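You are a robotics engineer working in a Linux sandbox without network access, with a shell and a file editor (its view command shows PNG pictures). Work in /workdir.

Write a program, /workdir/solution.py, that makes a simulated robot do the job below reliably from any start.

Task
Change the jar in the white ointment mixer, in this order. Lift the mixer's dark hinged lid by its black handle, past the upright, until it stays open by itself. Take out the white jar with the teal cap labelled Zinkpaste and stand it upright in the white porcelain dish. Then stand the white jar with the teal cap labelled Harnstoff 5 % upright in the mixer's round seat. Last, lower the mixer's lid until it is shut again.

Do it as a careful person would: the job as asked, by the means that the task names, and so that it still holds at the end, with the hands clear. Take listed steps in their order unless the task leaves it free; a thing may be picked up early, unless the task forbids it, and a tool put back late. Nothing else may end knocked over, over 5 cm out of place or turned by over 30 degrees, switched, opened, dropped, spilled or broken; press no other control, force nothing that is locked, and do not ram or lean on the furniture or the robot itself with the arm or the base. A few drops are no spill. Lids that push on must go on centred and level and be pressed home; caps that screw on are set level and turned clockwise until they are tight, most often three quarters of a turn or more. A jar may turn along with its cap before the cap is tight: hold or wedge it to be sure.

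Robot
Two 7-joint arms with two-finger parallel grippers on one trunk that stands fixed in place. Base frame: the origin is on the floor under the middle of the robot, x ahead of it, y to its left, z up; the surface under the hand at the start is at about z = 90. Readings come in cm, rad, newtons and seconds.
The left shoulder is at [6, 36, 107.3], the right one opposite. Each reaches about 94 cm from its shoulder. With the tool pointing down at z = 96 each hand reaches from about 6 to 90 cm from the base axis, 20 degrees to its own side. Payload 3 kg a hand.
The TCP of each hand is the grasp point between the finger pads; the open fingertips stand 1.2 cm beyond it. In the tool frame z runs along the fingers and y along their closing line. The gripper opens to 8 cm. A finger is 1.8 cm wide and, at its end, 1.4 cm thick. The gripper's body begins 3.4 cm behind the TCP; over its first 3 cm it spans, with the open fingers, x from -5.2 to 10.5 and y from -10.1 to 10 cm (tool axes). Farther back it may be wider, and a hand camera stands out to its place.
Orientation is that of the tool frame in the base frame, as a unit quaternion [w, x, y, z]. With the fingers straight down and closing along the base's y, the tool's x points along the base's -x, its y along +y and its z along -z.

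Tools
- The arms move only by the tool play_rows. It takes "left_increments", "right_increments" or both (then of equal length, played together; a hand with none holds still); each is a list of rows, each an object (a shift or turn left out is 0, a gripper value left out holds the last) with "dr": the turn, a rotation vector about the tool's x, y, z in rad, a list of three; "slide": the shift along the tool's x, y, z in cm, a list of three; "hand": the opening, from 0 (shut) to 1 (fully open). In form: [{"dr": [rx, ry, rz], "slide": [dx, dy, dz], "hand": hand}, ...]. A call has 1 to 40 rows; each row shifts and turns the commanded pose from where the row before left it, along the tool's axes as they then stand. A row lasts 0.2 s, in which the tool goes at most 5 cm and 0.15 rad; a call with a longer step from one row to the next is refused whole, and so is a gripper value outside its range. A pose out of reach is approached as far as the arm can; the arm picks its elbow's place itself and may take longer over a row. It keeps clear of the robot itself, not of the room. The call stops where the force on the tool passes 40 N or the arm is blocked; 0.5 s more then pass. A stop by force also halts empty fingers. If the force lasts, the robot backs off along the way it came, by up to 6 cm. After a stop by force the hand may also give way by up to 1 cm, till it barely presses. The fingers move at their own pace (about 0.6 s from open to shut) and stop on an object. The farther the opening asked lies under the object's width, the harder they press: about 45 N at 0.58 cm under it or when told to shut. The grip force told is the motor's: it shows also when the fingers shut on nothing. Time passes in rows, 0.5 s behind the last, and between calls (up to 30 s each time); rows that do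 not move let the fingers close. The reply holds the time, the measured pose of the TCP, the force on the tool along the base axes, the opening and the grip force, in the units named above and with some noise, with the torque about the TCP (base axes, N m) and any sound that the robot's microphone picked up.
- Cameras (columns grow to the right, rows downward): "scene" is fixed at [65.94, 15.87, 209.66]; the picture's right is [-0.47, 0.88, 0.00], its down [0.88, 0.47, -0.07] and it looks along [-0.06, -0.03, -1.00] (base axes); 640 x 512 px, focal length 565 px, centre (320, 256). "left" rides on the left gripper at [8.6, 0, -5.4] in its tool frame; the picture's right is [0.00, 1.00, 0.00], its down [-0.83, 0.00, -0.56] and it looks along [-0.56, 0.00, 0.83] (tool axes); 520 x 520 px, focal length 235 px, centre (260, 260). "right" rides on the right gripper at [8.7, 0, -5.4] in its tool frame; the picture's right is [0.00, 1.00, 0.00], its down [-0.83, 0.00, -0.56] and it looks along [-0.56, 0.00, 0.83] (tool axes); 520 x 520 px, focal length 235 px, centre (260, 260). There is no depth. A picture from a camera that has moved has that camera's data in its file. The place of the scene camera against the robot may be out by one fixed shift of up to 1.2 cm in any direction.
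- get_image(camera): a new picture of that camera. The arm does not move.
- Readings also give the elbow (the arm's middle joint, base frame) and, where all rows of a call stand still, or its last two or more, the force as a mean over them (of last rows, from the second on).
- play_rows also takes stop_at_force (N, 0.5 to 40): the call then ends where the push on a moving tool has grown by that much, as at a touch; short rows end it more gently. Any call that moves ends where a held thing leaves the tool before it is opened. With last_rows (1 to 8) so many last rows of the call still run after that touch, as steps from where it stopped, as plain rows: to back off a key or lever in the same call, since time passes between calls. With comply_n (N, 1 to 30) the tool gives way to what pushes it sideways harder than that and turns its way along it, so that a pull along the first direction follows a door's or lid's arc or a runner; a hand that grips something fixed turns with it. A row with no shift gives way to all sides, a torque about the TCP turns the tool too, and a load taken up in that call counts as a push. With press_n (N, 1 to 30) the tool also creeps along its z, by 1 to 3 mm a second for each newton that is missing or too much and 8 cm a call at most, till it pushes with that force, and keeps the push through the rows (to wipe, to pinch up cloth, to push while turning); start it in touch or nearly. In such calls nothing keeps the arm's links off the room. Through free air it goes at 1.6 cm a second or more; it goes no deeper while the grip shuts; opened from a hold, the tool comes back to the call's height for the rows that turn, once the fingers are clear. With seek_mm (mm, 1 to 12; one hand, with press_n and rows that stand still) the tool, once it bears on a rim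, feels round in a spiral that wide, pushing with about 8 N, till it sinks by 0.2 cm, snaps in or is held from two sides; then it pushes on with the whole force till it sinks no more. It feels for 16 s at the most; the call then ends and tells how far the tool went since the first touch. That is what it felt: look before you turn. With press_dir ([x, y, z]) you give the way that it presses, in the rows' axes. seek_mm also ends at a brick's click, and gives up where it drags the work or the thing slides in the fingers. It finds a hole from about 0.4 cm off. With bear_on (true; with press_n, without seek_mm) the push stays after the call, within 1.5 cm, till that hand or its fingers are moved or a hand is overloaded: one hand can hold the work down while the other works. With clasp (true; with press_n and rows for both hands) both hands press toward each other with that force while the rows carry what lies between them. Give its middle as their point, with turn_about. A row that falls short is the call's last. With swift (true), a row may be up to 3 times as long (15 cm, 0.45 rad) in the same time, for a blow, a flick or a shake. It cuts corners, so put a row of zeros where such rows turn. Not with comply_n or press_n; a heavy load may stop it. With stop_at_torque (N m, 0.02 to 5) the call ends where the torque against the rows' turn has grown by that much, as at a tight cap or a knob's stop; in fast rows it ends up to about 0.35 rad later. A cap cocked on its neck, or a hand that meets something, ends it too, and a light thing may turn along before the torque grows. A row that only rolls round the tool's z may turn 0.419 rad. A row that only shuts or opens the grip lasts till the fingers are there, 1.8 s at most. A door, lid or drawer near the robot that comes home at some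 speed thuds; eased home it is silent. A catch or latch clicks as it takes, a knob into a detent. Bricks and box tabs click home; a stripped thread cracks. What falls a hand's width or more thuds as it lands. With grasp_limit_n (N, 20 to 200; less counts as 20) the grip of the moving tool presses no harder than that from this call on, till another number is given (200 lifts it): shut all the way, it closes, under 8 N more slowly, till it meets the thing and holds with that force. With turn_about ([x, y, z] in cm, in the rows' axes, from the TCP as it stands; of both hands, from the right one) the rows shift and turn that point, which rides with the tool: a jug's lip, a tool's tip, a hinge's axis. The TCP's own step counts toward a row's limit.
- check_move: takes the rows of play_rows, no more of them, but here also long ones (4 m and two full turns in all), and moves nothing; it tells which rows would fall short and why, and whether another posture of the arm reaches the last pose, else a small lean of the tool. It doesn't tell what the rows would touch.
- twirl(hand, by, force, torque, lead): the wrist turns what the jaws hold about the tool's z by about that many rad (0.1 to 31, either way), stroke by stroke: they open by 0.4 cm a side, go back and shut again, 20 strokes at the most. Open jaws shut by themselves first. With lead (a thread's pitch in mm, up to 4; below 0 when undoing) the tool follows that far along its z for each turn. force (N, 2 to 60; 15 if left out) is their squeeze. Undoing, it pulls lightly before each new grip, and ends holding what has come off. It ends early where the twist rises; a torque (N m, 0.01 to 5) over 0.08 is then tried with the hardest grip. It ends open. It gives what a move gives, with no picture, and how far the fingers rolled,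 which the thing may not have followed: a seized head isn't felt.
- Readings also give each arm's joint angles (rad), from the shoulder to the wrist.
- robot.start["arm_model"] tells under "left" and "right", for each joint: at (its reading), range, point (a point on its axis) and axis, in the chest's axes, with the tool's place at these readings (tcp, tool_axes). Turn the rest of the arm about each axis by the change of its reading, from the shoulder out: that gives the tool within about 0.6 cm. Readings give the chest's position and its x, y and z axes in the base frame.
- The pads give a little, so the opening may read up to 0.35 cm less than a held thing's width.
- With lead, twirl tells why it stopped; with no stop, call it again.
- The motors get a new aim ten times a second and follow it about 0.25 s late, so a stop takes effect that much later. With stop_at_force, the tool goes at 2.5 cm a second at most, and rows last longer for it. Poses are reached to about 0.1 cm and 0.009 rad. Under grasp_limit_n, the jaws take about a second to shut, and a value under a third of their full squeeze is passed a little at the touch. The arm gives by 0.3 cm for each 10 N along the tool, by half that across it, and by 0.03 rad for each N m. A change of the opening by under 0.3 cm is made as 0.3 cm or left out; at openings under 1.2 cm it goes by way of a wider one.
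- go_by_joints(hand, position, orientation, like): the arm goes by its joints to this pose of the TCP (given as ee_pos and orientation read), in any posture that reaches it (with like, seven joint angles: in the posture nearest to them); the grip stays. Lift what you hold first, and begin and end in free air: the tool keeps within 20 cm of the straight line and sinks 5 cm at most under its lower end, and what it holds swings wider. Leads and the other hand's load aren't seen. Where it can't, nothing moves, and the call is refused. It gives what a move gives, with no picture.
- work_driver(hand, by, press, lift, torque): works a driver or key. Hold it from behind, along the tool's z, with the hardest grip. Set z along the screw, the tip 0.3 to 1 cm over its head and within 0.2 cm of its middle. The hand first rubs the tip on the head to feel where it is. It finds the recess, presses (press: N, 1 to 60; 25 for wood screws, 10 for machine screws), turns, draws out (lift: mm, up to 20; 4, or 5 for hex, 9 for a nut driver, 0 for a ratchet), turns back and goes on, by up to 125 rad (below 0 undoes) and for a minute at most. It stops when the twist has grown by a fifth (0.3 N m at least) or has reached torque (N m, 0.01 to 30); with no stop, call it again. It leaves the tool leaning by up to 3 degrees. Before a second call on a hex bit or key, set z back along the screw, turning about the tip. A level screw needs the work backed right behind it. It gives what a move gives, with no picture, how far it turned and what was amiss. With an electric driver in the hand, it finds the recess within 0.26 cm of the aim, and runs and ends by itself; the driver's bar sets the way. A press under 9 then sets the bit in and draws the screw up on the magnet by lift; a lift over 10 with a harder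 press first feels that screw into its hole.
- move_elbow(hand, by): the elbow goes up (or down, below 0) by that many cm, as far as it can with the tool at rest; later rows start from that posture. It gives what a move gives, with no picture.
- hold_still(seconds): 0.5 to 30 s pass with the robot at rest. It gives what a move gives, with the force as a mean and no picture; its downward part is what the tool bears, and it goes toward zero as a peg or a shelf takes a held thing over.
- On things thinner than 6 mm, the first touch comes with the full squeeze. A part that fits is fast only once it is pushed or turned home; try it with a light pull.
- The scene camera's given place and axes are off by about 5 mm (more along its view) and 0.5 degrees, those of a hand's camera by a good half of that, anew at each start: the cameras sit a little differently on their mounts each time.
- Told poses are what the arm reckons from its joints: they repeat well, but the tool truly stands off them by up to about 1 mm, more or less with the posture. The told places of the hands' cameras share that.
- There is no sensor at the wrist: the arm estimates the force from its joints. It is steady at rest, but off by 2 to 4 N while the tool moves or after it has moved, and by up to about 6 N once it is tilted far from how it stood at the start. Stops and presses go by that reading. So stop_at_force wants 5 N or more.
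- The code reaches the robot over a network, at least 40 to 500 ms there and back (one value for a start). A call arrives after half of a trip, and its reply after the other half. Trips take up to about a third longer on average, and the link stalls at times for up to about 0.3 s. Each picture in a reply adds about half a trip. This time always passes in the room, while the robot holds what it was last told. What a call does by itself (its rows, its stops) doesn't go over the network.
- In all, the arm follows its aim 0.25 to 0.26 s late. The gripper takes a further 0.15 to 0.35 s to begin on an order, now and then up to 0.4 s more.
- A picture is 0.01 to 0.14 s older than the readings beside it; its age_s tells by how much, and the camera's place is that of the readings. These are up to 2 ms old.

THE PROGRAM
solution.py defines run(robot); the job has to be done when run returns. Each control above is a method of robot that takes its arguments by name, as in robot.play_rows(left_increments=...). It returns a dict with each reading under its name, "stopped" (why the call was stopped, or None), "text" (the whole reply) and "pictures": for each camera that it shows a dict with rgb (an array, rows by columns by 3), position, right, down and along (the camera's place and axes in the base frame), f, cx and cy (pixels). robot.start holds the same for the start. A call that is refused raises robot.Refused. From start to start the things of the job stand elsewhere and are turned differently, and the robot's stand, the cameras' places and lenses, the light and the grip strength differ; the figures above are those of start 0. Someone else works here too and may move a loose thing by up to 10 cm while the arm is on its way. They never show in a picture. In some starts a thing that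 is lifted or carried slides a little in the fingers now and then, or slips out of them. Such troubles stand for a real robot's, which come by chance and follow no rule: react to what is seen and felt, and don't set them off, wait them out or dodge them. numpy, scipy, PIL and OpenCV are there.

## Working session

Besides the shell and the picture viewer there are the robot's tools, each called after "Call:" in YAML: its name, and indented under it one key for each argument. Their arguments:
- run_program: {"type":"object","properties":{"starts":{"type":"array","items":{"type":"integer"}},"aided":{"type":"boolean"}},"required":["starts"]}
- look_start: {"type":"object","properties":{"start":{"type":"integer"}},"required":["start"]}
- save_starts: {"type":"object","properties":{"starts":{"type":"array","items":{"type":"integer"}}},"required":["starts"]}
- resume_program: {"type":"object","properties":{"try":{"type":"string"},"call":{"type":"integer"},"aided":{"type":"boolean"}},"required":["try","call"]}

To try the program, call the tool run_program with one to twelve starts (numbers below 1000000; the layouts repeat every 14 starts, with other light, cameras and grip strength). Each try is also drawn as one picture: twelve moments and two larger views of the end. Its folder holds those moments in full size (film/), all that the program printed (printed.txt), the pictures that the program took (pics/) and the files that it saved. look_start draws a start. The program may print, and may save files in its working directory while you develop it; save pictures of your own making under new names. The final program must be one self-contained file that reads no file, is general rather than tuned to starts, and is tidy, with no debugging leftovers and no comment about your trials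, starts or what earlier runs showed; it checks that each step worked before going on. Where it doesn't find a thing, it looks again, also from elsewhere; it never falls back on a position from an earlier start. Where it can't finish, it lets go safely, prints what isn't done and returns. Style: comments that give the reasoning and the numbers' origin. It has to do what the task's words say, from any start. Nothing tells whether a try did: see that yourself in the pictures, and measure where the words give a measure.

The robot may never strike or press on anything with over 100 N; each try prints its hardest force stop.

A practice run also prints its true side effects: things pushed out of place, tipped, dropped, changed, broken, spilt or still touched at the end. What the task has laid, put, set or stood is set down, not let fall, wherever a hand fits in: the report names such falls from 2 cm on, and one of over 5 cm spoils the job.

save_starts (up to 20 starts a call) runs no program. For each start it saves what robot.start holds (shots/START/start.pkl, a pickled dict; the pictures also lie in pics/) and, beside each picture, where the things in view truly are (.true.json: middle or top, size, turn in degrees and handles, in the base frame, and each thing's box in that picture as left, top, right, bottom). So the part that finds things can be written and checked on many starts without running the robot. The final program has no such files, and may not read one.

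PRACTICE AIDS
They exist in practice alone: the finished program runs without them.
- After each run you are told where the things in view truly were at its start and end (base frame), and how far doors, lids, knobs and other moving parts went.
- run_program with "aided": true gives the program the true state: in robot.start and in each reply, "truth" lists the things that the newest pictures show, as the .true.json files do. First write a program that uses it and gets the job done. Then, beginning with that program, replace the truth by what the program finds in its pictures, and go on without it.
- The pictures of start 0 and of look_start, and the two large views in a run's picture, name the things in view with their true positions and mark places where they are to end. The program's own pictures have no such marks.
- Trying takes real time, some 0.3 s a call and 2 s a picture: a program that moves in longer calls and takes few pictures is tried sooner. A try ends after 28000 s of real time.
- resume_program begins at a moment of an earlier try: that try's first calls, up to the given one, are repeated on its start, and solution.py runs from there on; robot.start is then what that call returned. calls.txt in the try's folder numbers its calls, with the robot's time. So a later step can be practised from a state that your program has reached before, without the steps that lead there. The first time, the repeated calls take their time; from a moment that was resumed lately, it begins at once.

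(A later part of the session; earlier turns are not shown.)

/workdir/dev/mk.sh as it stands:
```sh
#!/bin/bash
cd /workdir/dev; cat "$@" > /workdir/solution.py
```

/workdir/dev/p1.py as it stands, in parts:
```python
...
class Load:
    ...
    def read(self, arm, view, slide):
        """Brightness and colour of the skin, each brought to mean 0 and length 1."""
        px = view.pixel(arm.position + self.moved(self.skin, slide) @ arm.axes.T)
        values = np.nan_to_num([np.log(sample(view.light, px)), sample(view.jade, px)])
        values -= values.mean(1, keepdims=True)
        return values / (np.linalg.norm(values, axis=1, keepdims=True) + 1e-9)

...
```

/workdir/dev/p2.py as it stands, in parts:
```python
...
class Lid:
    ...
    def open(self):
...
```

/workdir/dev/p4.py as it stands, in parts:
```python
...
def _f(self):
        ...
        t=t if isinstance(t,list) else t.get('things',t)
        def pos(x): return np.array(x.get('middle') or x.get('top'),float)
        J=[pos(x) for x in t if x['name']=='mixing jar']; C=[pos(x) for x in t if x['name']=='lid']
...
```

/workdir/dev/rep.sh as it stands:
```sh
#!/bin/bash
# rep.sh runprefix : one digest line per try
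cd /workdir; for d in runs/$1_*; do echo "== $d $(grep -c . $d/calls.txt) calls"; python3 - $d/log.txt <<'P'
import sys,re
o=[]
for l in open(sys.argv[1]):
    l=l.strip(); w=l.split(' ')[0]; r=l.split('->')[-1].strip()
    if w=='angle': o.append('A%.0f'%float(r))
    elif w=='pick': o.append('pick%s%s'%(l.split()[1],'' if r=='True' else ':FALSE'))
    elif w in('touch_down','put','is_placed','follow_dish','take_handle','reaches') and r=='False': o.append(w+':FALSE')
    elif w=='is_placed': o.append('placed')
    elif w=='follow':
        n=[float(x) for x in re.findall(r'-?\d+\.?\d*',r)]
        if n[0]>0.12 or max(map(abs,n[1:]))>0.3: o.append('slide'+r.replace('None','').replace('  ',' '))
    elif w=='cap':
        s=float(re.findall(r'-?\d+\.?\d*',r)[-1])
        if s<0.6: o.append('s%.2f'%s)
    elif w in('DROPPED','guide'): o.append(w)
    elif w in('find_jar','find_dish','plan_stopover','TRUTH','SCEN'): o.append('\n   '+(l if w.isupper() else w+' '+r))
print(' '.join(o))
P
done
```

```bash
cd /workdir/dev; sed -n 330,630p p2.py
```

```text
            position = np.array([x, y * arm.sign, BENCH + 38])
            self.travel(arm.within_reach(position, arm.axes if arm.load else leaning(0)))
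            yield arm.look()

    def find_mixer(self):
        found = [hit for arm in self.arms for hit in spot_mixer(arm.first_view)]
        found = found or next(filter(None, map(spot_mixer, self.ever_wider())), None)
        if not found:
            raise Trouble("the mixer is nowhere to be seen")
        mixer = max(found, key=lambda hit: hit[0])[1]
        self.arms.sort(key=lambda arm: apart(arm.shoulder, mixer.hinge))
        arm, self.arm = self.arms
        self.change_to(arm)
        # Three ever closer views, the last as near to the handle as the camera is to the fingers it is set by.
        views = []
        for point, tilt, opening in (([-28, -6, 24], 0, 1.0), ([-20, 0, 16.5], 0, 1.0), ([-25, 0, 12.5], 40, 0.0)):
            arm.go(mixer.pose(point, tilt), grip=opening)
            views.append(arm.look())
            mixer, support = mixer.refined(views, [1, 1, 1, 2])
        if arm.mount is None or support[:2].min() < 0.6:
            raise Trouble("the lid's handle cannot be placed closely enough")
        self.mixer = mixer
        return views[:2] + [arm.first_view for arm in self.arms]

    def search(self, views, spot, name):
        """The place that most views agree on. Unless two of those given show the thing, more are taken."""
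        found = [hit for view in views for hit in spot(view, self.mixer.bench)]
        more = self.ever_wider()
        while sum(support for support, _ in found) < 1.5 and (view := next(more, None)):
            found += spot(view, self.mixer.bench)
        if not found:
            raise Trouble(f"{name} is nowhere to be seen")
        return max((place for _, place in found), key=lambda p: sum(s for s, q in found if apart(p, q) < 3))

    def find_dish(self):
        for view in self.ever_wider():
            places = [place for _, place in spot_dish(view, self.mixer.bench) if apart(place, self.dish) < 20]
            if places:
                self.dish = min(places, key=lambda place: apart(place, self.dish))
                return
        raise Trouble("the dish is nowhere to be seen")

    def find_jar(self):
        """The jar nearest to where it last was: it may have been pushed, or have dropped, tipped and rolled."""
        def in_mixer(point):
            x, y, _ = self.mixer.local(point)
            return -29 < x < 2 and abs(y) < 14

        tried = []
        for view in self.ever_wider():
            points = [p for p in teal_patches(view, self.mixer.hinge[2] + 1) if in_mixer(p)]
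            points += [p for p in teal_patches(view, self.mixer.bench + 5) if not in_mixer(p)]
            for near in sorted(points, key=lambda p: apart(p, self.jar.top)):
                if apart(near, self.jar.top) < 35 and all(apart(near, p) > 4.5 for p in tried + [self.other_jar.top]):
                    tried.append(near)
                    jar = make_out_jar([self.look_at(near, offset) for offset in ([3, 7], [-4, 0], [3, -7])], near)
                    if jar and apart(jar.top, self.other_jar.top) > 2:
                        self.jar = jar
                        return
        raise Trouble("the jar is nowhere to be seen")

    def look_at(self, point, offset):
        """A view of a point from 10 cm over it, offset along and across the arm's line, or as near as is clear."""
        line = self.arm.line(point)
        pose = self.arm.within_reach(point + turn(Z, line) @ [*offset, 10], leaning(5, line))
        while self.clearance(*pose) < 2:
            pose = self.arm.within_reach(pose[0] + 0.5 * (Z - self.mixer.axes[:, 0]), pose[1])
        self.travel(pose)
        return self.arm.look()

    # ---- choosing a hold

    def heading_for(self, arm, jar, slant, spare=0.0):
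        """The heading round the jar from which the hand comes down to it most naturally. None if from none."""
        options = []
        for heading in range(0, 360, 10):
            pose = jar.grasp(slant, heading)
            roll, tilt = arm.roll(*pose), tilt_of(pose[1])
            if abs(roll + 45 * arm.sign) < 165 and (jar.stands or tilt < 50) and abs(pose[1][2, 1]) < 0.5:
                poses = [raised(pose, height) for height in (0, 2, HOVER)]
                if min(arm.spare_reach(*p) for p in poses) > spare:
                    options.append((abs(roll) + 2 * tilt, heading, poses))
        for room in (1.5, 0.7):
            for _, heading, poses in sorted(options, key=lambda option: option[0]):
                if all(self.clearance(*p) > room for p in poses):
                    return heading
        return None

    def plan(self, jar, floor):
        """An arm and a slant that serve both for this standing jar and for its place on floor. None if none do."""
        for arm in self.arms:
            for spare in (4.0, 2.0, 0.0):
                for slant in SLANTS:
                    if all(self.heading_for(arm, end, slant, spare) is not None for end in (jar, Jar.on(floor))):
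                        return arm, slant
        return None

    def plan_stopover(self, goal):
        """A bare spot on the bench to stand the jar on, from which it can go on to goal. Gives spot, arm and slant."""
        mixer, jar = self.mixer, self.jar
        # No nearer to the bench's edge than the mixer itself stands.
        spots = sorted(mixer.at(box([-30, -25, -20], np.arange(-50, 51, 4), [-HINGE_HEIGHT])),
                       key=lambda spot: apart(spot, jar.top))
        holds = [(arm, slant, heading) for arm in self.arms for slant in ANY_SLANTS
                 if (heading := self.heading_for(arm, jar, slant)) is not None]
        if not holds:
            raise Trouble("the fingers cannot get at the jar where it is")
        self.change_to(holds[0][0])
        holds = [(slant, jar.grasp(slant, heading)) for arm, slant, heading in holds if arm is self.arm]
        for view in self.ever_wider():
            view.hide(mixer.at(box([-28.5, 1.5], [-13, 13], [-HINGE_HEIGHT, RIM])))
            for spot in spots:
                stood = Jar.on(spot)
                if not is_bare(view, stood.at(2.4 * JAR), mixer.bench) or self.plan(stood, goal) is None:
                    continue
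                for slant, taken in holds:
                    heading = self.heading_for(self.arm, stood, slant, 1.0)
                    if heading is None:
                        continue
                    put = stood.grasp(slant, heading)
                    hand = put[0] + HAND @ put[1].T
                    low_parts = np.vstack([stood.at(JAR), hand[hand[:, 2] < mixer.bench + 9]])
                    way = [*self.route(self.arm.pose, raised(taken, HOVER)), taken,
                           *self.route(taken, raised(put, HOVER)), put]
                    if is_bare(view, low_parts, mixer.bench) and self.arm.reaches(*way):
                        return spot, self.arm, slant
        raise Trouble("there is no free spot to stand the jar on")

    # ---- one jar

    def pick(self, slant):
        """Take the jar under its cap. False if it is not as it was last seen."""
        arm, views = self.arm, []
        heading = self.heading_for(arm, self.jar, slant)
        self.travel(raised(self.jar.grasp(slant, heading), HOVER))
        # Look, and come down by what was seen: first to where the fingertips are just over the jar, then all the way.
        for leeway, height, pace in ((2.5, 4.5, {"step": 2}), (0.6, 0, {"step": 0.5, "stop": 10})):
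            views.append(arm.look())
            seen, support = self.jar.refined(views)
            if support[-1] < 0.5 or apart(seen.top, self.jar.top) > leeway:
                break
            self.jar = seen
            if not arm.move(raised(seen.grasp(slant, heading), height), **pace):
                break
        else:
            # From this low the cap's top mirrors the room, so only part of its outline shows.
            seen, support = self.jar.refined([arm.look()])
            if support[0] > 0.35 and apart(seen.top, self.jar.top) < 0.8:
                arm.grip(0.0)
                if arm.holds():
                    arm.load = Load(arm, self.jar, arm.look())
                    return True
                arm.grip(1.0)
        arm.move(raised(self.jar.grasp(slant, heading), HOVER), step=2)
        return False

    def standing_pose(self, floor):
        """The pose in which the held jar stands on floor; it settles from a few degrees of lean. None if none."""
        load = self.arm.load
        upright = np.degrees(np.arctan2(-load.axes[0, 2], -load.axes[2, 2]))
        for slant in upright + np.array([0, -3, 3, -6, 6, -9, 9]):
            heading = self.heading_for(self.arm, Jar.on(floor), slant)
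            if heading is not None:
                axes = leaning(slant, heading)
                return floor - axes @ load.at(-JAR_HEIGHT * Z), axes
        return None

    def touch_down(self, position, axes):
        """Lower until the jar bears. True if that is at the height it should be."""
        arm = self.arm
        for _ in range(3):
            height = arm.position[2]
            if arm.move((position - 1.8 * Z, axes), step=0.3, stop=6):
                return False
            # The force reading wanders by some newtons, so an early stop only counts when it comes again at once.
            if arm.position[2] < position[2] + 0.4 or height - arm.position[2] < 0.15:
                break
        return arm.position[2] < position[2] + 1.0

    def release(self):
        arm = self.arm
        self.jar = Jar(arm.position + arm.axes @ arm.load.top)
        arm.load = None
        arm.grip(1.0)
        arm.move(arm.within_reach(*raised(arm.pose, HOVER)), step=2)

    def put(self, goal, follow=None):
        """Stand the held jar on goal(). follow(view) keeps a loose goal up to date and is False if it has moved.

        False if the jar is still held, because the goal is out of reach or the jar does not go down there.
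        """
        heights = [HOVER, DISH_DEPTH + 1, 0]        # at the second the jar's bottom is still 1 cm over any rim
        stage = 0
        for _ in range(12):
            pose = self.standing_pose(goal())
            if pose is None:
                break
            if heights[stage] > 0:
                self.travel(raised(pose, heights[stage]))
            arrived = heights[stage] > 0 or self.touch_down(*pose)
            view = self.arm.look()
            stage = stage + 1 if (follow is None or follow(view)) and arrived else 0
            if stage == len(heights):
                self.release()
                return True
        return False

    def carry(self, arm, slant, goal, follow=None):
        """True if the jar was taken and set down on goal(). Else it is not held, and has to be looked for."""
        self.change_to(arm)
        fallback = self.jar.at(-JAR_HEIGHT * Z) if self.jar.stands else goal()
        if not self.pick(slant):
            return False
        try:
            try:
                # Straight out of its place, and see how it hangs before it has to pass over anything.
                arm.go(raised(arm.pose, SEAT_DEPTH + HEADROOM), step=2.5)
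                arm.look()
                return self.put(goal, follow)
            finally:
                if arm.load and arm.holds() and not self.put(lambda: fallback):
                    raise Trouble("the jar cannot be set down")
        except Dropped:
            print("The jar slipped from the fingers.")
            self.release()
            return False

    def follow_dish(self, view):
        seen, support = fit_dish([view], self.dish)
        if support > 0.4 and apart(seen, self.dish) < 2:
            shift, self.dish = apart(seen, self.dish), seen
            return shift < 0.6
        self.find_dish()
        return False

    def is_placed(self, goal, follow):
        """Whether the jar is seen upright on goal(), from over it."""
        self.travel(self.arm.within_reach(*raised((self.jar.top - 2.5 * Z, self.arm.axes), HOVER)))
        view = self.arm.look()
        seen, support = self.jar.refined([view], 0.5)
        view.hide(seen.at(1.1 * JAR))
        if follow:
            follow(view)
        self.jar = seen if support[0] > 0.7 else self.jar
        # The seat leaves a jar 0.4 cm of play; on the dish's sloping side its top would be farther off than this.
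        off = seen.at(-JAR_HEIGHT * Z) - goal()
        return support[0] > 0.7 and np.hypot(off[0], off[1]) < 1.0 and abs(off[2]) < 0.6

    def bring(self, goal, follow=None):
        """Stand the jar on goal(); by way of the bench if it has tipped, or if no one arm reaches both places."""
        for _ in range(10):
            plan = self.plan(self.jar, goal()) if self.jar.stands else None
            if plan is None:
                spot, arm, slant = self.plan_stopover(goal())
                self.carry(arm, slant, lambda: spot)
            elif self.carry(*plan, goal, follow) and self.is_placed(goal, follow):
                return
            self.find_jar()
        raise Trouble("the jar does not stay in its place")

    # ---- the whole

    def work(self):
        views = self.find_mixer()
        seat, lid = self.mixer.at(SEAT), Lid(self.arm, self.mixer)
        self.dish = self.search(views, spot_dish, "the dish")
        # The Zinkpaste jar is shut in the mixer, so the one jar that stands on the bench is the Harnstoff jar.
        self.jar, self.other_jar = Jar.on(seat), Jar(self.search(views, spot_jars, "the Harnstoff jar"))
        into_dish = (lambda: self.dish, self.follow_dish)
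        lid.open()
        self.done = 1
        self.bring(*into_dish)
        self.done, self.jar, self.other_jar = 2, self.other_jar, self.jar
        self.bring(lambda: seat)
        self.done = 3
        self.change_to(lid.arm)
        lid.shut()
        self.done = 4
        self.park()

    def let_go(self):
        """Set down whatever is held, by touch, and draw the hand back."""
        arm = self.arm
        if arm.load and arm.holds():
            arm.load = None
            arm.move((arm.position * [1, 1, 0] + (BENCH + 2) * Z, arm.axes), step=0.4, stop=8)
        arm.load = None
        arm.grip(1.0 if arm.width > 2 else 0.4)
        arm.move((arm.position - 8 * arm.axes[:, 2], arm.axes), step=1, stop=15)


def run(robot):
    job = Job(robot)
    try:
        job.work()
        print("The jar is changed and the lid is shut.")
    except (Trouble, robot.Refused) as trouble:
        job.let_go()
        print(f"Stopped: {trouble}. Not done: {'; '.join(STEPS[job.done:]) or 'parking the hand'}.")
```

```bash
cd /workdir/dev; sed -i "s/x.get('middle') or x.get('top')/x.get('centre') or x.get('top')/" p4.py; ./mk.sh p1.py p2.py p3.py p4.py; python3 -c "import ast;ast.parse(open('/workdir/solution.py').read())"; cat ../runs/021_start1/log.txt | tail -20
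```

```text
cap [ 71.53  24.98 109.3    0.     0.  ] -> ([ 71.52  24.97 109.28   0.     0.  ] [0.97 0.96])
    t46 l [ 71.41  24.98 106.9 ] w 7.99 F [-0.1, 0.5, -0.3] q6 0.934 
cap [ 71.52  24.97 109.28   0.     0.  ] -> ([ 71.44  24.98 109.3    0.     0.  ] [0.63])
    t48 l [ 71.42  24.98 106.87] w 5.84 F [-0.3, 0.4, -0.8] q6 0.934 
pick (10) -> True 
    t49 l [ 71.38  24.97 113.99] w 5.84 F [-1.0, -1.0, -2.3] q6 1.101 
follow  -> None 0.02 [-0.03  0.03 -0.01]
SCEN well [-0.38 -5.77  0.  ]
    t51 l [ 71.09  19.15 113.98] w 5.84 F [-0.8, 0.0, -1.8] q6 1.117 
    t52 l [ 71.08  19.14 114.  ] w 7.99 F [-1.1, -0.2, -0.6] q6 1.117 
DROPPED
    t53 l [ 71.08  19.14 113.99] w 7.99 F [-1.1, -0.3, -0.6] q6 1.117 
    t54 l [ 71.06  19.19 122.9 ] w 7.99 F [0.2, 0.1, -1.5] q6 1.349 
carry (left 10 . .) -> False 
    t55 l [ 74.79  21.53 116.51] w 7.99 F [0.9, 0.0, -0.1] q6 1.368 
    t58 l [ 66.05  16.92 116.6 ] w 7.99 F [-0.1, -1.0, -1.1] q6 1.25 
    t60 l [ 70.42   8.41 116.51] w 7.99 F [-0.5, -0.9, -1.3] q6 1.375 
make_out 0.9473734442054903 [ 69.    15.32 108.87  53.76 -13.98] 55.545659646791115
make_out_jar ([ 69.78  15.8  106.49]) -> [ 69.    15.32 108.87  53.76 -13.98] 
find_jar () -> None [ 69.    15.32 108.87  53.76 -13.98]
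```

Call:
run_program:
  starts: [1,2,3,4]
  aided: true

```text
start 1: the program ran to its end; ended at 225 s after 148 calls; force stops 0; side effects: none; picture: runs/022_start1/film.png
truly, at the start (base frame, cm): ointment mixer lid middle [72.3, 25.0, 109.6], turned to -0.0 degrees (shut 0.0, open 100.0); catch dish top [72.8, -1.3, 90.7], turned 12.0 degrees; mixing jar middle [48.0, 6.0, 93.6], turned -90.0 degrees
truly, at the end (base frame, cm): ointment mixer lid middle [72.3, 25.0, 109.6], turned to -0.0 degrees (shut 0.0, open 100.0); mixing jar middle [72.7, -1.2, 94.3], turned -140.0 degrees; catch dish top [72.8, -1.3, 90.7], turned 12.0 degrees; ointment mixer start key middle [58.0, 23.0, 100.1], slid to -0.0 (shut 0.0, open 0.2)
truly, parts that move: ointment mixer lid turns from 0 (shut) to 100 (open) degrees: -0 at the start, -0 to 100 on the way, -0 at the end; ointment mixer stop key slides from 0 (shut) to 2 (open) mm: -0 at the start, -0 to -0 on the way, -0 at the end; ointment mixer start key slides from 0 (shut) to 2 (open) mm: -0 at the start, -0 to -0 on the way, -0 at the end; ointment mixer power switch turns from -12 (shut) to 12 (open) degrees: -12 at the start, -12 to -12 on the way, -12 at the end; ointment mixer time dial turns from 0 (shut) to 180 (open) degrees: 0 at the start, 0 to 0 on the way, 0 at the end; making bench first unit first drawer slides from 0 (shut) to 430 (open) mm: 0 at the start, 0 to 0 on the way, 0 at the end; mixer cup turns from 0 (shut) to 360 (open) degrees: 0 at the start, -0.3 to 0 on the way, -0.3 at the end; hotplate stirrer heat dial turns from 0 (shut) to 240 (open) degrees: 0 at the start, 0 to 0 on the way, 0 at the end
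The jar slipped from the fingers.
The jar slipped from the fingers.
The jar is changed and the lid is shut.

start 2: the program ran to its end; ended at 68 s after 40 calls; force stops 0; side effects: cream jar tipped; picture: runs/022_start2/film.png
truly, at the start (base frame, cm): ointment mixer lid middle [72.3, 25.0, 109.6], turned to -0.0 degrees (shut 0.0, open 100.0); catch dish top [69.8, -3.5, 90.7], turned -176.0 degrees; mixing jar middle [48.0, 6.0, 93.6], turned -90.0 degrees; lid middle [48.0, 6.0, 96.8], turned -90.0 degrees; ointment mixer power switch middle [57.9, 13.5, 100.3], turned to -12.0 degrees (shut -12.0, open 12.0)
truly, at the end (base frame, cm): ointment mixer lid middle [89.5, 25.0, 115.8], turned to 100.0 degrees (shut 0.0, open 100.0); mixing jar middle [77.3, 30.2, 105.7], turned -44.0 degrees; catch dish top [69.8, -3.5, 90.7], turned -176.0 degrees; mixing jar middle [48.0, 6.0, 93.6], turned -90.0 degrees; mixer cup seat top [71.5, 25.0, 101.7], turned -89.0 degrees; lid middle [79.4, 31.5, 107.7], turned -44.0 degrees; urea jar middle [91.4, 27.8, 148.3], turned -100.0 degrees; mixer cup middle [71.5, 25.0, 101.4], turned to 0.6 degrees (shut 0.0, open 360.0); urea jar middle [91.4, 40.7, 148.3], turned -99.0 degrees; ointment mixer middle [70.0, 25.0, 97.5], turned -90.0 degrees; ointment mixer start key middle [58.0, 23.0, 100.1], slid to -0.0 (shut 0.0, open 0.2); zinc oxide jar middle [91.5, 2.1, 148.3], turned -90.0 degrees; ointment mixer stop key middle [58.0, 18.5, 100.1], slid to -0.0 (shut 0.0, open 0.2); ointment mixer power switch middle [57.9, 13.5, 100.3], turned to -12.0 degrees (shut -12.0, open 12.0); ointment mixer time dial middle [54.0, 19.0, 96.0], turned to 0.0 degrees (shut 0.0, open 180.0); ointment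 mixer cord middle [95.6, 11.5, 92.6]
truly, parts that move: ointment mixer lid turns from 0 (shut) to 100 (open) degrees: -0 at the start, -0 to 100 on the way, 100 at the end; ointment mixer power switch turns from -12 (shut) to 12 (open) degrees: -12 at the start, -12 to -12 on the way, -12 at the end; ointment mixer stop key slides from 0 (shut) to 2 (open) mm: -0 at the start, -0 to -0 on the way, -0 at the end; ointment mixer start key slides from 0 (shut) to 2 (open) mm: -0 at the start, -0 to -0 on the way, -0 at the end; ointment mixer time dial turns from 0 (shut) to 180 (open) degrees: 0 at the start, 0 to 0 on the way, 0 at the end; making bench first unit first drawer slides from 0 (shut) to 430 (open) mm: 0 at the start, 0 to 0 on the way, 0 at the end; mixer cup turns from 0 (shut) to 360 (open) degrees: -0 at the start, -0 to 0.6 on the way, 0.6 at the end
The jar slipped from the fingers.
Stopped: the fingers cannot get at the jar where it is. Not done: stand the Zinkpaste jar in the dish; stand the Harnstoff jar in the seat; shut the lid.

start 3: the program ran to its end; ended at 277 s after 150 calls; force stops 0; side effects: none; picture: runs/022_start3/film.png
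truly, at the start (base frame, cm): ointment mixer lid middle [72.3, 25.0, 109.6], turned to -0.0 degrees (shut 0.0, open 100.0); catch dish top [68.2, -3.4, 90.7], turned 50.0 degrees; mixing jar middle [48.0, 6.0, 93.6], turned -90.0 degrees
truly, at the end (base frame, cm): ointment mixer lid middle [72.3, 25.0, 109.6], turned to -0.0 degrees (shut 0.0, open 100.0); mixing jar middle [68.0, -3.4, 94.3], turned -172.0 degrees; catch dish top [68.2, -3.4, 90.7], turned 49.0 degrees; ointment mixer start key middle [58.0, 23.0, 100.1], slid to -0.0 (shut 0.0, open 0.2)
truly, parts that move: ointment mixer lid turns from 0 (shut) to 100 (open) degrees: -0 at the start, -0 to 100 on the way, -0 at the end; ointment mixer stop key slides from 0 (shut) to 2 (open) mm: -0 at the start, -0 to -0 on the way, -0 at the end; ointment mixer start key slides from 0 (shut) to 2 (open) mm: -0 at the start, -0 to -0 on the way, -0 at the end; ointment mixer power switch turns from -12 (shut) to 12 (open) degrees: -12 at the start, -12 to -12 on the way, -12 at the end; ointment mixer time dial turns from 0 (shut) to 180 (open) degrees: 0 at the start, 0 to 0 on the way, 0 at the end; making bench first unit first drawer slides from 0 (shut) to 430 (open) mm: 0 at the start, 0 to 0 on the way, 0 at the end; mixer cup turns from 0 (shut) to 360 (open) degrees: -0 at the start, -0.6 to 0.1 on the way, -0.6 at the end; hotplate stirrer heat dial turns from 0 (shut) to 240 (open) degrees: 0 at the start, 0 to 0 on the way, 0 at the end
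The jar slipped from the fingers.
The jar slipped from the fingers.
The jar is changed and the lid is shut.

start 4: the program ran to its end; ended at 237 s after 156 calls; force stops 0; side effects: none; picture: runs/022_start4/film.png
truly, at the start (base frame, cm): ointment mixer lid middle [72.3, 30.0, 109.6], turned to -0.0 degrees (shut 0.0, open 100.0); catch dish top [67.7, 1.2, 90.7], turned 96.0 degrees; mixing jar middle [48.0, 11.0, 93.6], turned -90.0 degrees; lid middle [48.0, 11.0, 96.8], turned -90.0 degrees
truly, at the end (base frame, cm): ointment mixer lid middle [72.3, 30.0, 109.6], turned to -0.0 degrees (shut 0.0, open 100.0); mixing jar middle [67.6, 1.2, 94.3], turned 150.0 degrees; catch dish top [67.7, 1.2, 90.7], turned 96.0 degrees; ointment mixer start key middle [58.0, 28.0, 100.1], slid to -0.0 (shut 0.0, open 0.2); ointment mixer stop key middle [58.0, 23.5, 100.1], slid to -0.0 (shut 0.0, open 0.2)
truly, parts that move: ointment mixer lid turns from 0 (shut) to 100 (open) degrees: -0 at the start, -0 to 100 on the way, -0 at the end; ointment mixer stop key slides from 0 (shut) to 2 (open) mm: -0 at the start, -0 to -0 on the way, -0 at the end; ointment mixer start key slides from 0 (shut) to 2 (open) mm: -0 at the start, -0 to -0 on the way, -0 at the end; ointment mixer power switch turns from -12 (shut) to 12 (open) degrees: -12 at the start, -12 to -12 on the way, -12 at the end; ointment mixer time dial turns from 0 (shut) to 180 (open) degrees: 0 at the start, 0 to 0 on the way, 0 at the end; making bench first unit first drawer slides from 0 (shut) to 430 (open) mm: 0 at the start, 0 to 0 on the way, 0 at the end; mixer cup turns from 0 (shut) to 360 (open) degrees: -0 at the start, -0.2 to -0 on the way, -0.1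 at the end; hotplate stirrer heat dial turns from 0 (shut) to 240 (open) degrees: 0 at the start, 0 to 0 on the way, 0 at the end
The jar slipped from the fingers.
The jar slipped from the fingers.
The jar is changed and the lid is shut.
```

```bash
cd /workdir/dev; ./rep.sh 022; cat ../runs/022_start2/log.txt | tail -12; cat ../runs/022_start1/printed.txt
```

```text
== runs/022_start1 148 calls
A0 A100 pick(10) 
   SCEN well [-1.88 -4.65  0.  ] DROPPED 
   find_jar None [ 64.55  18.43 108.6   16.45 -14.89] 
   TRUTH lean 21 dir -135  err top 0.09 axis 1.8 
   plan_stopover ([58.46 -0.99 90.  ] left -25) pick(-25) 
   find_jar None [57.92 -0.94 97.52  0.    0.  ] 
   TRUTH lean 0 dir 0  err top 0.06 axis 0.0 pick(10) placed s0.53 pick(10) 
   SCEN bench 219.94209915596696 DROPPED 
   find_jar None [58.57 54.12 97.47  0.    0.  ] 
   TRUTH lean 0 dir 0  err top 0.11 axis 0.0 s0.56 pick(10) placed A100 guide A71 A0
== runs/022_start2 40 calls
A0 A100 pick(10) 
   SCEN well [2.   5.52 0.  ] DROPPED 
   find_jar None [ 79.93  31.77 108.05 -26.75  43.89] 
   TRUTH lean 51 dir 32  err top 0.13 axis 0.5
== runs/022_start3 150 calls
A-0 A100 pick(10) 
   SCEN well [1.21 1.89 0.  ] DROPPED 
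   find_jar None [ 69.39  21.36 108.87  48.75 -29.75] 
   TRUTH lean 56 dir -119  err top 0.05 axis 2.1 
   plan_stopover ([53.59 -4.94 90.08] left -25) pick(-25) 
   find_jar None [53.91 -5.06 97.58  0.    0.  ] 
   TRUTH lean 0 dir 0  err top 0.13 axis 0.0 pick(10) slide 0.04 [-0.34 0.05 0.12] placed pick(10) 
   SCEN bench 185.58677794791666 DROPPED 
   find_jar None [58.16 52.22 97.59  0.    0.  ] 
   TRUTH lean 0 dir 0  err top 0.14 axis 0.0 pick(10) placed A100 guide A71 A-0
== runs/022_start4 156 calls
A-0 A100 pick(10) 
   SCEN well [-2.41 -2.68  0.  ] DROPPED 
   find_jar None [ 64.87  23.3  108.58  10.4   -8.69] 
   TRUTH lean 13 dir -135  err top 0.10 axis 1.4 
   plan_stopover ([53.17  0.05 89.96] left -25) pick(-25) 
   find_jar None [52.53  0.36 97.52  0.    0.  ] 
   TRUTH lean 0 dir 0  err top 0.06 axis 0.0 pick(10) placed pick(10) 
   SCEN bench 181.72972366369515 DROPPED 
   find_jar None [59.72 56.72 97.51  0.    0.  ] 
   TRUTH lean 0 dir 0  err top 0.09 axis 0.0 pick(10) placed A100 guide A71 A1
    t56 l [ 73.44  30.71 114.  ] w 8.0 F [1.0, -0.7, -0.4] q6 1.121 
    t58 l [ 73.43  30.7  122.96] w 8.0 F [0.3, 0.3, 0.3] q6 1.354 
carry (left 10 . .) -> False 
    t60 l [ 76.17  38.09 120.98] w 8.0 F [0.7, 1.0, 0.2] q6 1.496 
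    t61 l [ 75.64  31.62 117.04] w 8.0 F [0.4, 1.3, 0.0] q6 1.37 
    t62 l [ 75.71  24.67 120.46] w 8.0 F [1.2, 1.5, 0.5] q6 1.494 
make_out 0.7262124136855977 [ 79.93  31.77 108.05 -26.75  43.89] 51.3952107930708
make_out_jar ([ 80.15  31.39 106.45]) -> [ 79.93  31.77 108.05 -26.75  43.89] 
find_jar () -> None [ 79.93  31.77 108.05 -26.75  43.89]
TRUTH lean 51 dir 32  err top 0.13 axis 0.5
    t63 l [ 75.7   24.67 120.47] w 8.0 F [0.6, 1.3, 1.6] q6 1.494 
    t68 l [ 74.89  24.8  128.24] w 8.0 F [-1.4, 0.0, -0.5] q6 1.876 
The jar slipped from the fingers.
The jar slipped from the fingers.
The jar is changed and the lid is shut.
```

View /workdir/runs/022_start1/film.png

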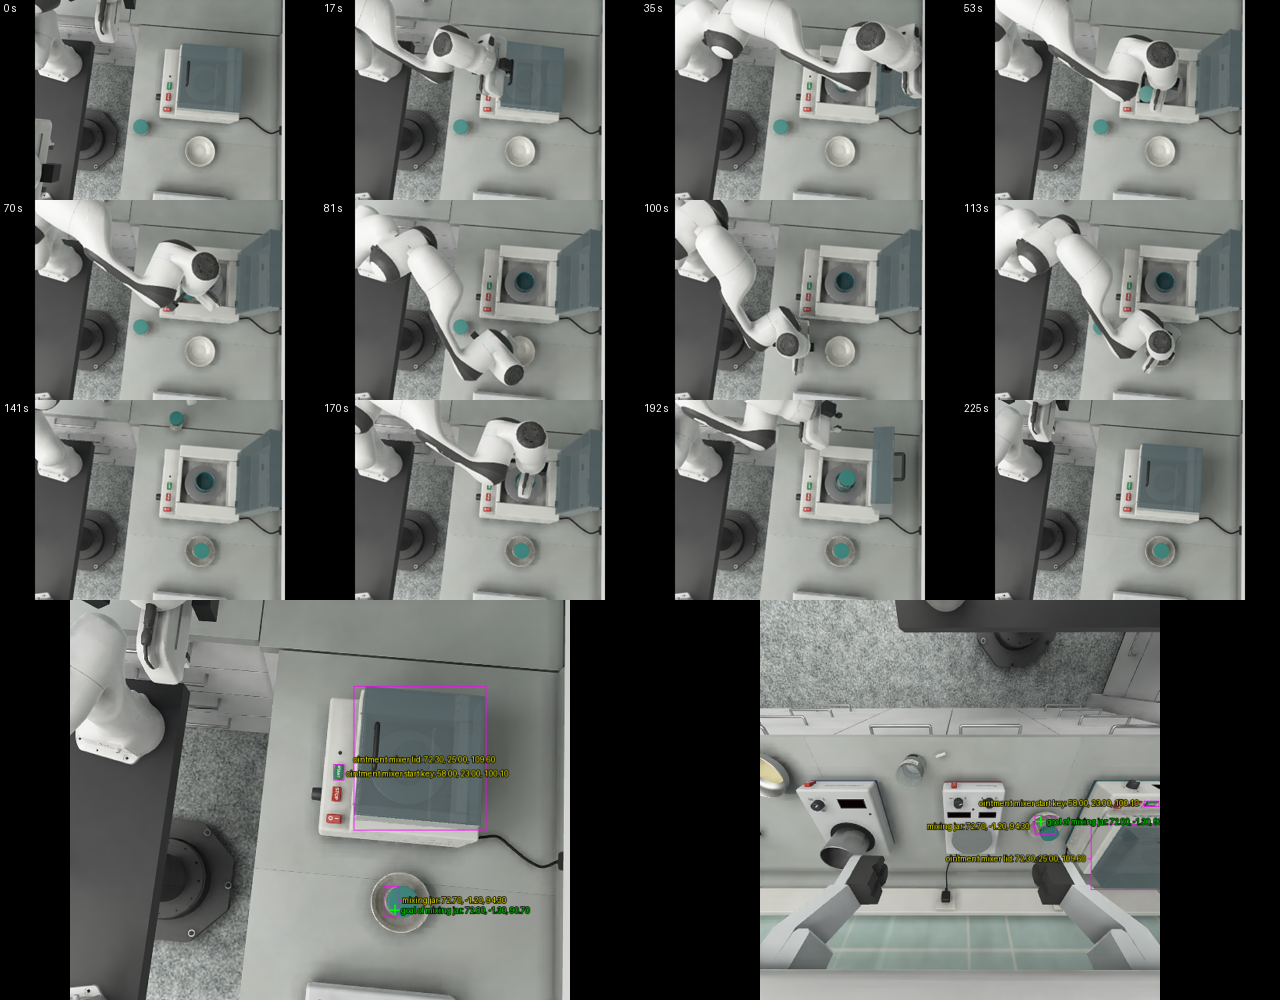

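```bash
cd /workdir/dev; sed -i "s/^MODES=.*/MODES=['dish','bench']/; s/@Y,42)/@Y,56)/" p4.py; ./mk.sh p1.py p2.py p3.py p4.py; head -5 p4.py
```

```text
# ---- dev scenarios
MODES=['dish','bench']
_put=Job.put; _todo={}; _truth=[None]
def _scen(self,goal,follow=None):
```

Call:
run_program:
  starts: [5,6,7,8]
  aided: true

```text
start 5: the program ran to its end; ended at 153 s after 103 calls; force stops 1, the hardest at 53 N; side effects: cream jar was dropped, not set down; mixing jar was let fall 6 cm into its place; picture: runs/023_start5/film.png
truly, at the start (base frame, cm): ointment mixer lid middle [72.3, 30.0, 109.6], turned to -0.0 degrees (shut 0.0, open 100.0); catch dish top [68.8, -0.1, 90.7], turned -134.0 degrees; mixing jar middle [48.0, 11.0, 93.6], turned -90.0 degrees; ointment mixer start key middle [58.0, 28.0, 100.1], slid to -0.0 (shut 0.0, open 0.2); ointment mixer stop key middle [58.0, 23.5, 100.1], slid to -0.0 (shut 0.0, open 0.2); lid middle [48.0, 11.0, 96.8], turned -90.0 degrees
truly, at the end (base frame, cm): ointment mixer lid middle [89.5, 30.0, 115.8], turned to 100.0 degrees (shut 0.0, open 100.0); mixing jar middle [68.6, 0.0, 94.3], turned -63.0 degrees; catch dish top [68.8, -0.2, 90.7], turned -133.0 degrees; mixing jar middle [48.0, 11.1, 93.6], turned -91.0 degrees; mixer cup seat top [71.5, 30.0, 101.7], turned -90.0 degrees; lid middle [48.0, 11.1, 96.8], turned -91.0 degrees; ointment mixer power switch middle [57.9, 18.5, 100.3], turned to -12.0 degrees (shut -12.0, open 12.0); ointment mixer stop key middle [58.0, 23.5, 100.1], slid to -0.0 (shut 0.0, open 0.2); ointment mixer time dial middle [54.0, 24.0, 96.0], turned to 0.0 degrees (shut 0.0, open 180.0); ointment mixer start key middle [58.0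, 28.0, 100.1], slid to -0.0 (shut 0.0, open 0.2); lid middle [68.6, 0.0, 97.5], turned -63.0 degrees; porcelain dish middle [68.8, -0.2, 92.1], turned -133.0 degrees; mixer cup middle [71.5, 30.0, 101.4], turned to 0.0 degrees (shut 0.0, open 360.0); ointment mixer middle [70.0, 30.0, 97.5], turned -90.0 degrees; hotplate stirrer heat dial middle [59.5, -18.3, 98.0], turned to 0.0 degrees (shut 0.0, open 240.0); hotplate stirrer speed dial middle [59.5, -27.7, 98.0], turned to 0.0 degrees (shut 0.0, open 240.0)
truly, parts that move: ointment mixer lid turns from 0 (shut) to 100 (open) degrees: -0 at the start, -0 to 100 on the way, 100 at the end; ointment mixer start key slides from 0 (shut) to 2 (open) mm: -0 at the start, -0 to -0 on the way, -0 at the end; ointment mixer stop key slides from 0 (shut) to 2 (open) mm: -0 at the start, -0 to -0 on the way, -0 at the end; ointment mixer power switch turns from -12 (shut) to 12 (open) degrees: -12 at the start, -12 to -12 on the way, -12 at the end; ointment mixer time dial turns from 0 (shut) to 180 (open) degrees: 0 at the start, 0 to 0 on the way, 0 at the end; making bench first unit first drawer slides from 0 (shut) to 430 (open) mm: 0 at the start, 0 to 0 on the way, 0 at the end; mixer cup turns from 0 (shut) to 360 (open) degrees: 0 at the start, 0 to 0 on the way, 0 at the end; hotplate stirrer heat dial turns from 0 (shut) to 240 (open) degrees: 0 at the start, 0 to 0 on the way, 0 at the end
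The jar slipped from the fingers.
t80 [ 67.67  -2.53 102.9 ] stopped in row 3 (left hand): the held thing left the tool; the commanded pose is now the measured o
The jar slipped from the fingers.
t135 [ 56.16   2.09 103.5 ] stopped in row 7 (left hand): the force on the tool passed its limit at 53 N (the readings are from 
Stopped: the left hand was held up on its way. Not done: stand the Harnstoff jar in the seat; shut the lid.

start 6: the program ran to its end; ended at 70 s after 40 calls; force stops 0; side effects: cream jar tipped; picture: runs/023_start6/film.png
truly, at the start (base frame, cm): ointment mixer lid middle [72.3, 25.0, 109.6], turned to -0.0 degrees (shut 0.0, open 100.0); catch dish top [69.7, -5.0, 90.7], turned 132.0 degrees; mixing jar middle [48.0, 6.0, 93.6], turned -90.0 degrees
truly, at the end (base frame, cm): ointment mixer lid middle [89.5, 25.0, 115.8], turned to 100.0 degrees (shut 0.0, open 100.0); mixing jar middle [69.9, -5.1, 93.9], turned -124.0 degrees; catch dish top [69.8, -4.8, 90.7], turned 130.0 degrees; mixing jar middle [48.0, 6.0, 93.6], turned -90.0 degrees; mixer cup seat top [71.5, 25.0, 101.7], turned -90.0 degrees; lid middle [67.3, -3.3, 94.1], turned -124.0 degrees; hotplate stirrer heat dial middle [59.5, -23.3, 98.0], turned to 0.0 degrees (shut 0.0, open 240.0); porcelain dish middle [69.8, -4.8, 92.1], turned 130.0 degrees; hotplate stirrer middle [70.0, -28.0, 94.2], turned -90.0 degrees; hotplate stirrer speed dial middle [59.5, -32.7, 98.0], turned to 0.0 degrees (shut 0.0, open 240.0); ointment mixer power switch middle [57.9, 13.5, 100.3], turned to -12.0 degrees (shut -12.0, open 12.0); lid middle [48.0, 6.0, 96.8], turned -90.0 degrees; hotplate stirrer power switch middle [55.2, -34.0, 94.4],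 turned to -12.0 degrees (shut -12.0, open 12.0); ointment mixer stop key middle [58.0, 18.5, 100.1], slid to -0.0 (shut 0.0, open 0.2); ointment mixer time dial middle [54.0, 19.0, 96.0], turned to 0.0 degrees (shut 0.0, open 180.0); ointment mixer start key middle [58.0, 23.0, 100.1], slid to -0.0 (shut 0.0, open 0.2)
truly, parts that move: ointment mixer lid turns from 0 (shut) to 100 (open) degrees: -0 at the start, -0 to 100 on the way, 100 at the end; ointment mixer stop key slides from 0 (shut) to 2 (open) mm: -0 at the start, -0 to -0 on the way, -0 at the end; ointment mixer start key slides from 0 (shut) to 2 (open) mm: -0 at the start, -0 to -0 on the way, -0 at the end; ointment mixer power switch turns from -12 (shut) to 12 (open) degrees: -12 at the start, -12 to -12 on the way, -12 at the end; ointment mixer time dial turns from 0 (shut) to 180 (open) degrees: 0 at the start, 0 to 0 on the way, 0 at the end; making bench first unit first drawer slides from 0 (shut) to 430 (open) mm: 0 at the start, 0 to 0 on the way, 0 at the end; mixer cup turns from 0 (shut) to 360 (open) degrees: -0 at the start, -0 to -0 on the way, 0 at the end; hotplate stirrer heat dial turns from 0 (shut) to 240 (open) degrees: 0 at the start, 0 to 0 on the way, 0 at the end
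The jar slipped from the fingers.
Stopped: the fingers cannot get at the jar where it is. Not done: stand the Zinkpaste jar in the dish; stand the Harnstoff jar in the seat; shut the lid.

start 7: the program ran to its end; ended at 95 s after 58 calls; force stops 0; side effects: cream jar tipped; cream jar was dropped, not set down; picture: runs/023_start7/film.png
truly, at the start (base frame, cm): ointment mixer lid middle [72.3, 25.0, 109.6], turned to -0.0 degrees (shut 0.0, open 100.0); catch dish top [61.2, -0.5, 90.7], turned -66.0 degrees; mixing jar middle [48.0, 6.0, 93.6], turned -90.0 degrees
truly, at the end (base frame, cm): ointment mixer lid middle [89.5, 25.0, 115.8], turned to 100.0 degrees (shut 0.0, open 100.0); mixing jar middle [61.3, -0.5, 93.9], turned -104.0 degrees; catch dish top [61.5, -0.6, 90.7], turned -62.0 degrees; mixing jar middle [48.0, 6.0, 93.6], turned -90.0 degrees; mixer cup seat top [71.5, 25.0, 101.7], turned -90.0 degrees; lid middle [64.4, -1.2, 94.1], turned -104.0 degrees; hotplate stirrer heat dial middle [59.5, -23.3, 98.0], turned to 0.0 degrees (shut 0.0, open 240.0); porcelain dish middle [61.5, -0.6, 92.1], turned -62.0 degrees; ointment mixer power switch middle [57.9, 13.5, 100.3], turned to -12.0 degrees (shut -12.0, open 12.0); lid middle [48.0, 6.0, 96.8], turned -90.0 degrees; hotplate stirrer middle [70.0, -28.0, 94.2], turned -90.0 degrees; hotplate stirrer speed dial middle [59.5, -32.7, 98.0], turned to 0.0 degrees (shut 0.0, open 240.0); ointment mixer stop key middle [58.0, 18.5, 100.1], slid to -0.0 (shut 0.0, open 0.2); hotplate stirrer power switch middle [55.2, -34.0, 94.4], turned to -12.0 degrees (shut -12.0, open 12.0); ointment mixer time dial middle [54.0, 19.0, 96.0], turned to 0.0 degrees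 (shut 0.0, open 180.0); ointment mixer start key middle [58.0, 23.0, 100.1], slid to -0.0 (shut 0.0, open 0.2)
truly, parts that move: ointment mixer lid turns from 0 (shut) to 100 (open) degrees: -0 at the start, -0 to 100 on the way, 100 at the end; ointment mixer stop key slides from 0 (shut) to 2 (open) mm: -0 at the start, -0 to -0 on the way, -0 at the end; ointment mixer start key slides from 0 (shut) to 2 (open) mm: -0 at the start, -0 to -0 on the way, -0 at the end; ointment mixer power switch turns from -12 (shut) to 12 (open) degrees: -12 at the start, -12 to -12 on the way, -12 at the end; ointment mixer time dial turns from 0 (shut) to 180 (open) degrees: 0 at the start, 0 to 0 on the way, 0 at the end; making bench first unit first drawer slides from 0 (shut) to 430 (open) mm: 0 at the start, 0 to 0 on the way, 0 at the end; mixer cup turns from 0 (shut) to 360 (open) degrees: -0 at the start, -0 to -0 on the way, 0 at the end; hotplate stirrer heat dial turns from 0 (shut) to 240 (open) degrees: 0 at the start, 0 to 0 on the way, 0 at the end
t53 [ 71.44  25.07 113.94] stopped in row 3 (left hand): the held thing left the tool; the commanded pose is now the measured o
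The jar slipped from the fingers.
The jar slipped from the fingers.
Stopped: the fingers cannot get at the jar where it is. Not done: stand the Zinkpaste jar in the dish; stand the Harnstoff jar in the seat; shut the lid.

start 8: the program ran to its end; ended at 259 s after 142 calls; force stops 0; side effects: none; picture: runs/023_start8/film.png
truly, at the start (base frame, cm): ointment mixer lid middle [72.3, 30.0, 109.6], turned to -0.0 degrees (shut 0.0, open 100.0); catch dish top [84.7, 1.7, 90.7], turned 106.0 degrees; mixing jar middle [48.0, 11.0, 93.6], turned -90.0 degrees
truly, at the end (base frame, cm): ointment mixer lid middle [72.3, 30.0, 109.6], turned to -0.0 degrees (shut 0.0, open 100.0); mixing jar middle [85.3, 2.7, 94.3], turned -42.0 degrees; catch dish top [85.4, 2.5, 90.7], turned 106.0 degrees; ointment mixer start key middle [58.0, 28.0, 100.1], slid to -0.0 (shut 0.0, open 0.2); ointment mixer stop key middle [58.0, 23.5, 100.1], slid to -0.0 (shut 0.0, open 0.2)
truly, parts that move: ointment mixer lid turns from 0 (shut) to 100 (open) degrees: -0 at the start, -0 to 100 on the way, -0 at the end; ointment mixer stop key slides from 0 (shut) to 2 (open) mm: -0 at the start, -0 to -0 on the way, -0 at the end; ointment mixer start key slides from 0 (shut) to 2 (open) mm: -0 at the start, -0 to -0 on the way, -0 at the end; ointment mixer power switch turns from -12 (shut) to 12 (open) degrees: -12 at the start, -12 to -12 on the way, -12 at the end; ointment mixer time dial turns from 0 (shut) to 180 (open) degrees: 0 at the start, 0 to 0 on the way, 0 at the end; making bench first unit first drawer slides from 0 (shut) to 430 (open) mm: 0 at the start, 0 to 0 on the way, 0 at the end; mixer cup turns from 0 (shut) to 360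 (open) degrees: -0 at the start, -0.2 to -0 on the way, -0.2 at the end; hotplate stirrer heat dial turns from 0 (shut) to 240 (open) degrees: 0 at the start, 0 to 0 on the way, 0 at the end
The jar slipped from the fingers.
The jar slipped from the fingers.
The jar is changed and the lid is shut.
```

```bash
cd /workdir/dev; ./rep.sh 023; tail -42 ../runs/023_start5/log.txt
```

```text
== runs/023_start5 103 calls
A-0 A100 pick(10) 
   SCEN dish [1.82 2.47 0.  ] DROPPED 
   find_jar None [ 67.52  -4.49  96.74  53.92 -27.39] 
   TRUTH lean 60 dir -117  err top 0.13 axis 0.5 
   plan_stopover ([53.47 -3.96 89.97] left 25) pick(25) DROPPED 
   find_jar None [68.75 -0.91 98.15  0.    0.  ] 
   TRUTH lean 0 dir 0  err top 0.12 axis 0.0 pick(10) placed pick(10) slide 0.03 [ 0.12 0.44 -0.06] 
   SCEN bench 52.7243475417248 slide 0.03 [ 0.1  0.42 -0.05] slide 0.04 [ 0.11 0.45 -0.11] slide 0.02 [ 0.11 0.44 -0.05]
== runs/023_start6 40 calls
A-0 A100 pick(10) 
   SCEN dish [ 3.84 -2.18  0.  ] DROPPED 
   find_jar None [ 66.66  -2.79  94.12 -49.16 -70.92] 
   TRUTH lean 86 dir 145  err top 0.09 axis 0.1
== runs/023_start7 58 calls
A-0 A100 pick(10) DROPPED 
   find_jar None [ 71.53  25.04 109.39   0.     0.  ] 
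   TRUTH lean 0 dir 0  err top 0.06 axis 0.0 pick(10) 
   SCEN dish [-4.    2.05  0.  ] DROPPED 
   find_jar None [65.64 -1.57 94.28 21.33 70.08] 
   TRUTH lean 86 dir -13  err top 0.57 axis 13.8
== runs/023_start8 142 calls
A-0 A100 pick(30) 
   SCEN dish [0.71 3.26 0.  ] DROPPED 
   find_jar None [85.31 -3.03 96.88 58.82 -2.44] 
   TRUTH lean 59 dir -92  err top 0.11 axis 0.3 
   plan_stopover ([63.41  0.01 89.99] right 35) pick(35):FALSE 
   find_jar None [84.89  3.08 98.36  0.    0.  ] 
   TRUTH lean 3 dir -45  err top 0.11 axis 2.5 pick(30) follow_dish:FALSE placed pick(10) 
   SCEN bench 189.24158686543325 DROPPED 
   find_jar None [59.76  2.22 97.52  0.    0.  ] 
   TRUTH lean 0 dir 0  err top 0.07 axis 0.0 pick(10) placed A100 guide A71 A-0
follow_dish (.) -> True 
    t109 l [ 68.52  -0.15 100.33] w 5.93 F [0.0, 1.2, -0.9] q6 0.88 
follow  -> None 0.08 [-0.06 -0.01 -0.02]
follow_dish (.) -> True 
    t114 l [68.56 -0.1  95.74] w 5.93 F [1.5, 0.4, -0.2] q6 0.805 stopped in row 18 (left hand): TOUCH
touch_down ([68.56 -0.07 95.71] R) -> True 
follow  -> None 0.06 [-0.02  0.02  0.04]
follow_dish (.) -> True 
    t115 l [68.56 -0.1  95.74] w 8.02 F [1.3, 0.2, -0.5] q6 0.805 
    t117 l [ 68.56  -0.08 104.74] w 8.02 F [1.0, -0.5, -2.4] q6 0.99 
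put (. .) -> True 
carry (left 10 . .) -> True 
    t118 l [ 68.62  -0.18 104.63] w 8.02 F [0.9, -0.1, -1.7] q6 0.99 
cap [68.64 -0.15 98.14  0.    0.  ] -> ([68.6  -0.07 98.14  0.    0.  ] [1.])
follow_dish (.) -> True 
is_placed (. .) -> True 
    t121 l [ 48.06  11.21 104.02] w 8.02 F [0.3, 0.6, -0.3] q6 0.747 
cap [48.08 11.08 97.47  0.    0.  ] -> ([48.07 11.   97.45  0.    0.  ] [1.])
    t122 l [48.1  11.03 99.69] w 8.02 F [0.7, -0.4, 0.5] q6 0.616 
cap [48.07 11.   97.45  0.    0.  ] -> ([48.07 10.98 97.43  0.    0.  ] [1. 1.])
    t125 l [48.   11.02 94.91] w 8.02 F [0.0, -0.6, -1.5] q6 0.482 
cap [48.07 10.98 97.43  0.    0.  ] -> ([48.   10.95 97.48  0.    0.  ] [0.91])
    t127 l [47.96 11.   94.94] w 5.85 F [0.0, -0.2, -1.6] q6 0.482 
pick (10) -> True 
    t128 l [ 48.04  10.99 102.05] w 5.78 F [-0.1, -0.6, -2.3] q6 0.684 
follow  -> None 0.03 [ 0.12  0.44 -0.06]
SCEN bench 52.7243475417248
    t133 l [ 56.21   2.95 106.56] w 5.74 F [-0.5, -0.8, 2.6] q6 1.34 
    t135 l [ 56.16   2.09 103.5 ] w 5.74 F [-1.0, 0.6, -5.2] q6 1.197 stopped in row 7 (left hand): the force on the tool passed its limit at 53 N (the readings are from after the stop); the commanded pose is now the mea
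    t136 l [ 56.31   2.28 103.5 ] w 5.74 F [-2.0, 0.5, -0.9] q6 1.187 stopped in row 2 (left hand): TOUCH
    t140 l [ 48.12  11.09 104.37] w 5.74 F [1.4, 0.5, -0.4] q6 0.757 
follow  -> None 0.03 [ 0.1   0.42 -0.05]
    t141 l [48.04 11.01 99.88] w 5.74 F [-0.7, 0.1, -1.1] q6 0.632 
follow  -> None 0.04 [ 0.11  0.45 -0.11]
    t146 l [47.97 11.03 95.38] w 5.74 F [0.7, -0.2, 0.8] q6 0.518 stopped in row 18 (left hand): TOUCH
touch_down ([48.07 11.05 95.38] R) -> True 
follow  -> None 0.02 [ 0.11  0.44 -0.05]
    t147 l [47.97 11.02 95.38] w 8.02 F [0.7, -0.3, 1.1] q6 0.518 
    t148 l [ 48.02  11.   104.36] w 8.02 F [0.5, 0.1, -1.6] q6 0.778 
put (. None) -> True 
    t149 l [ 48.01  11.   104.35] w 8.02 F [0.3, 0.2, -1.4] q6 0.778 
    t153 l [ 46.79  11.39 112.35] w 8.02 F [0.5, 0.8, -2.1] q6 0.995 
```

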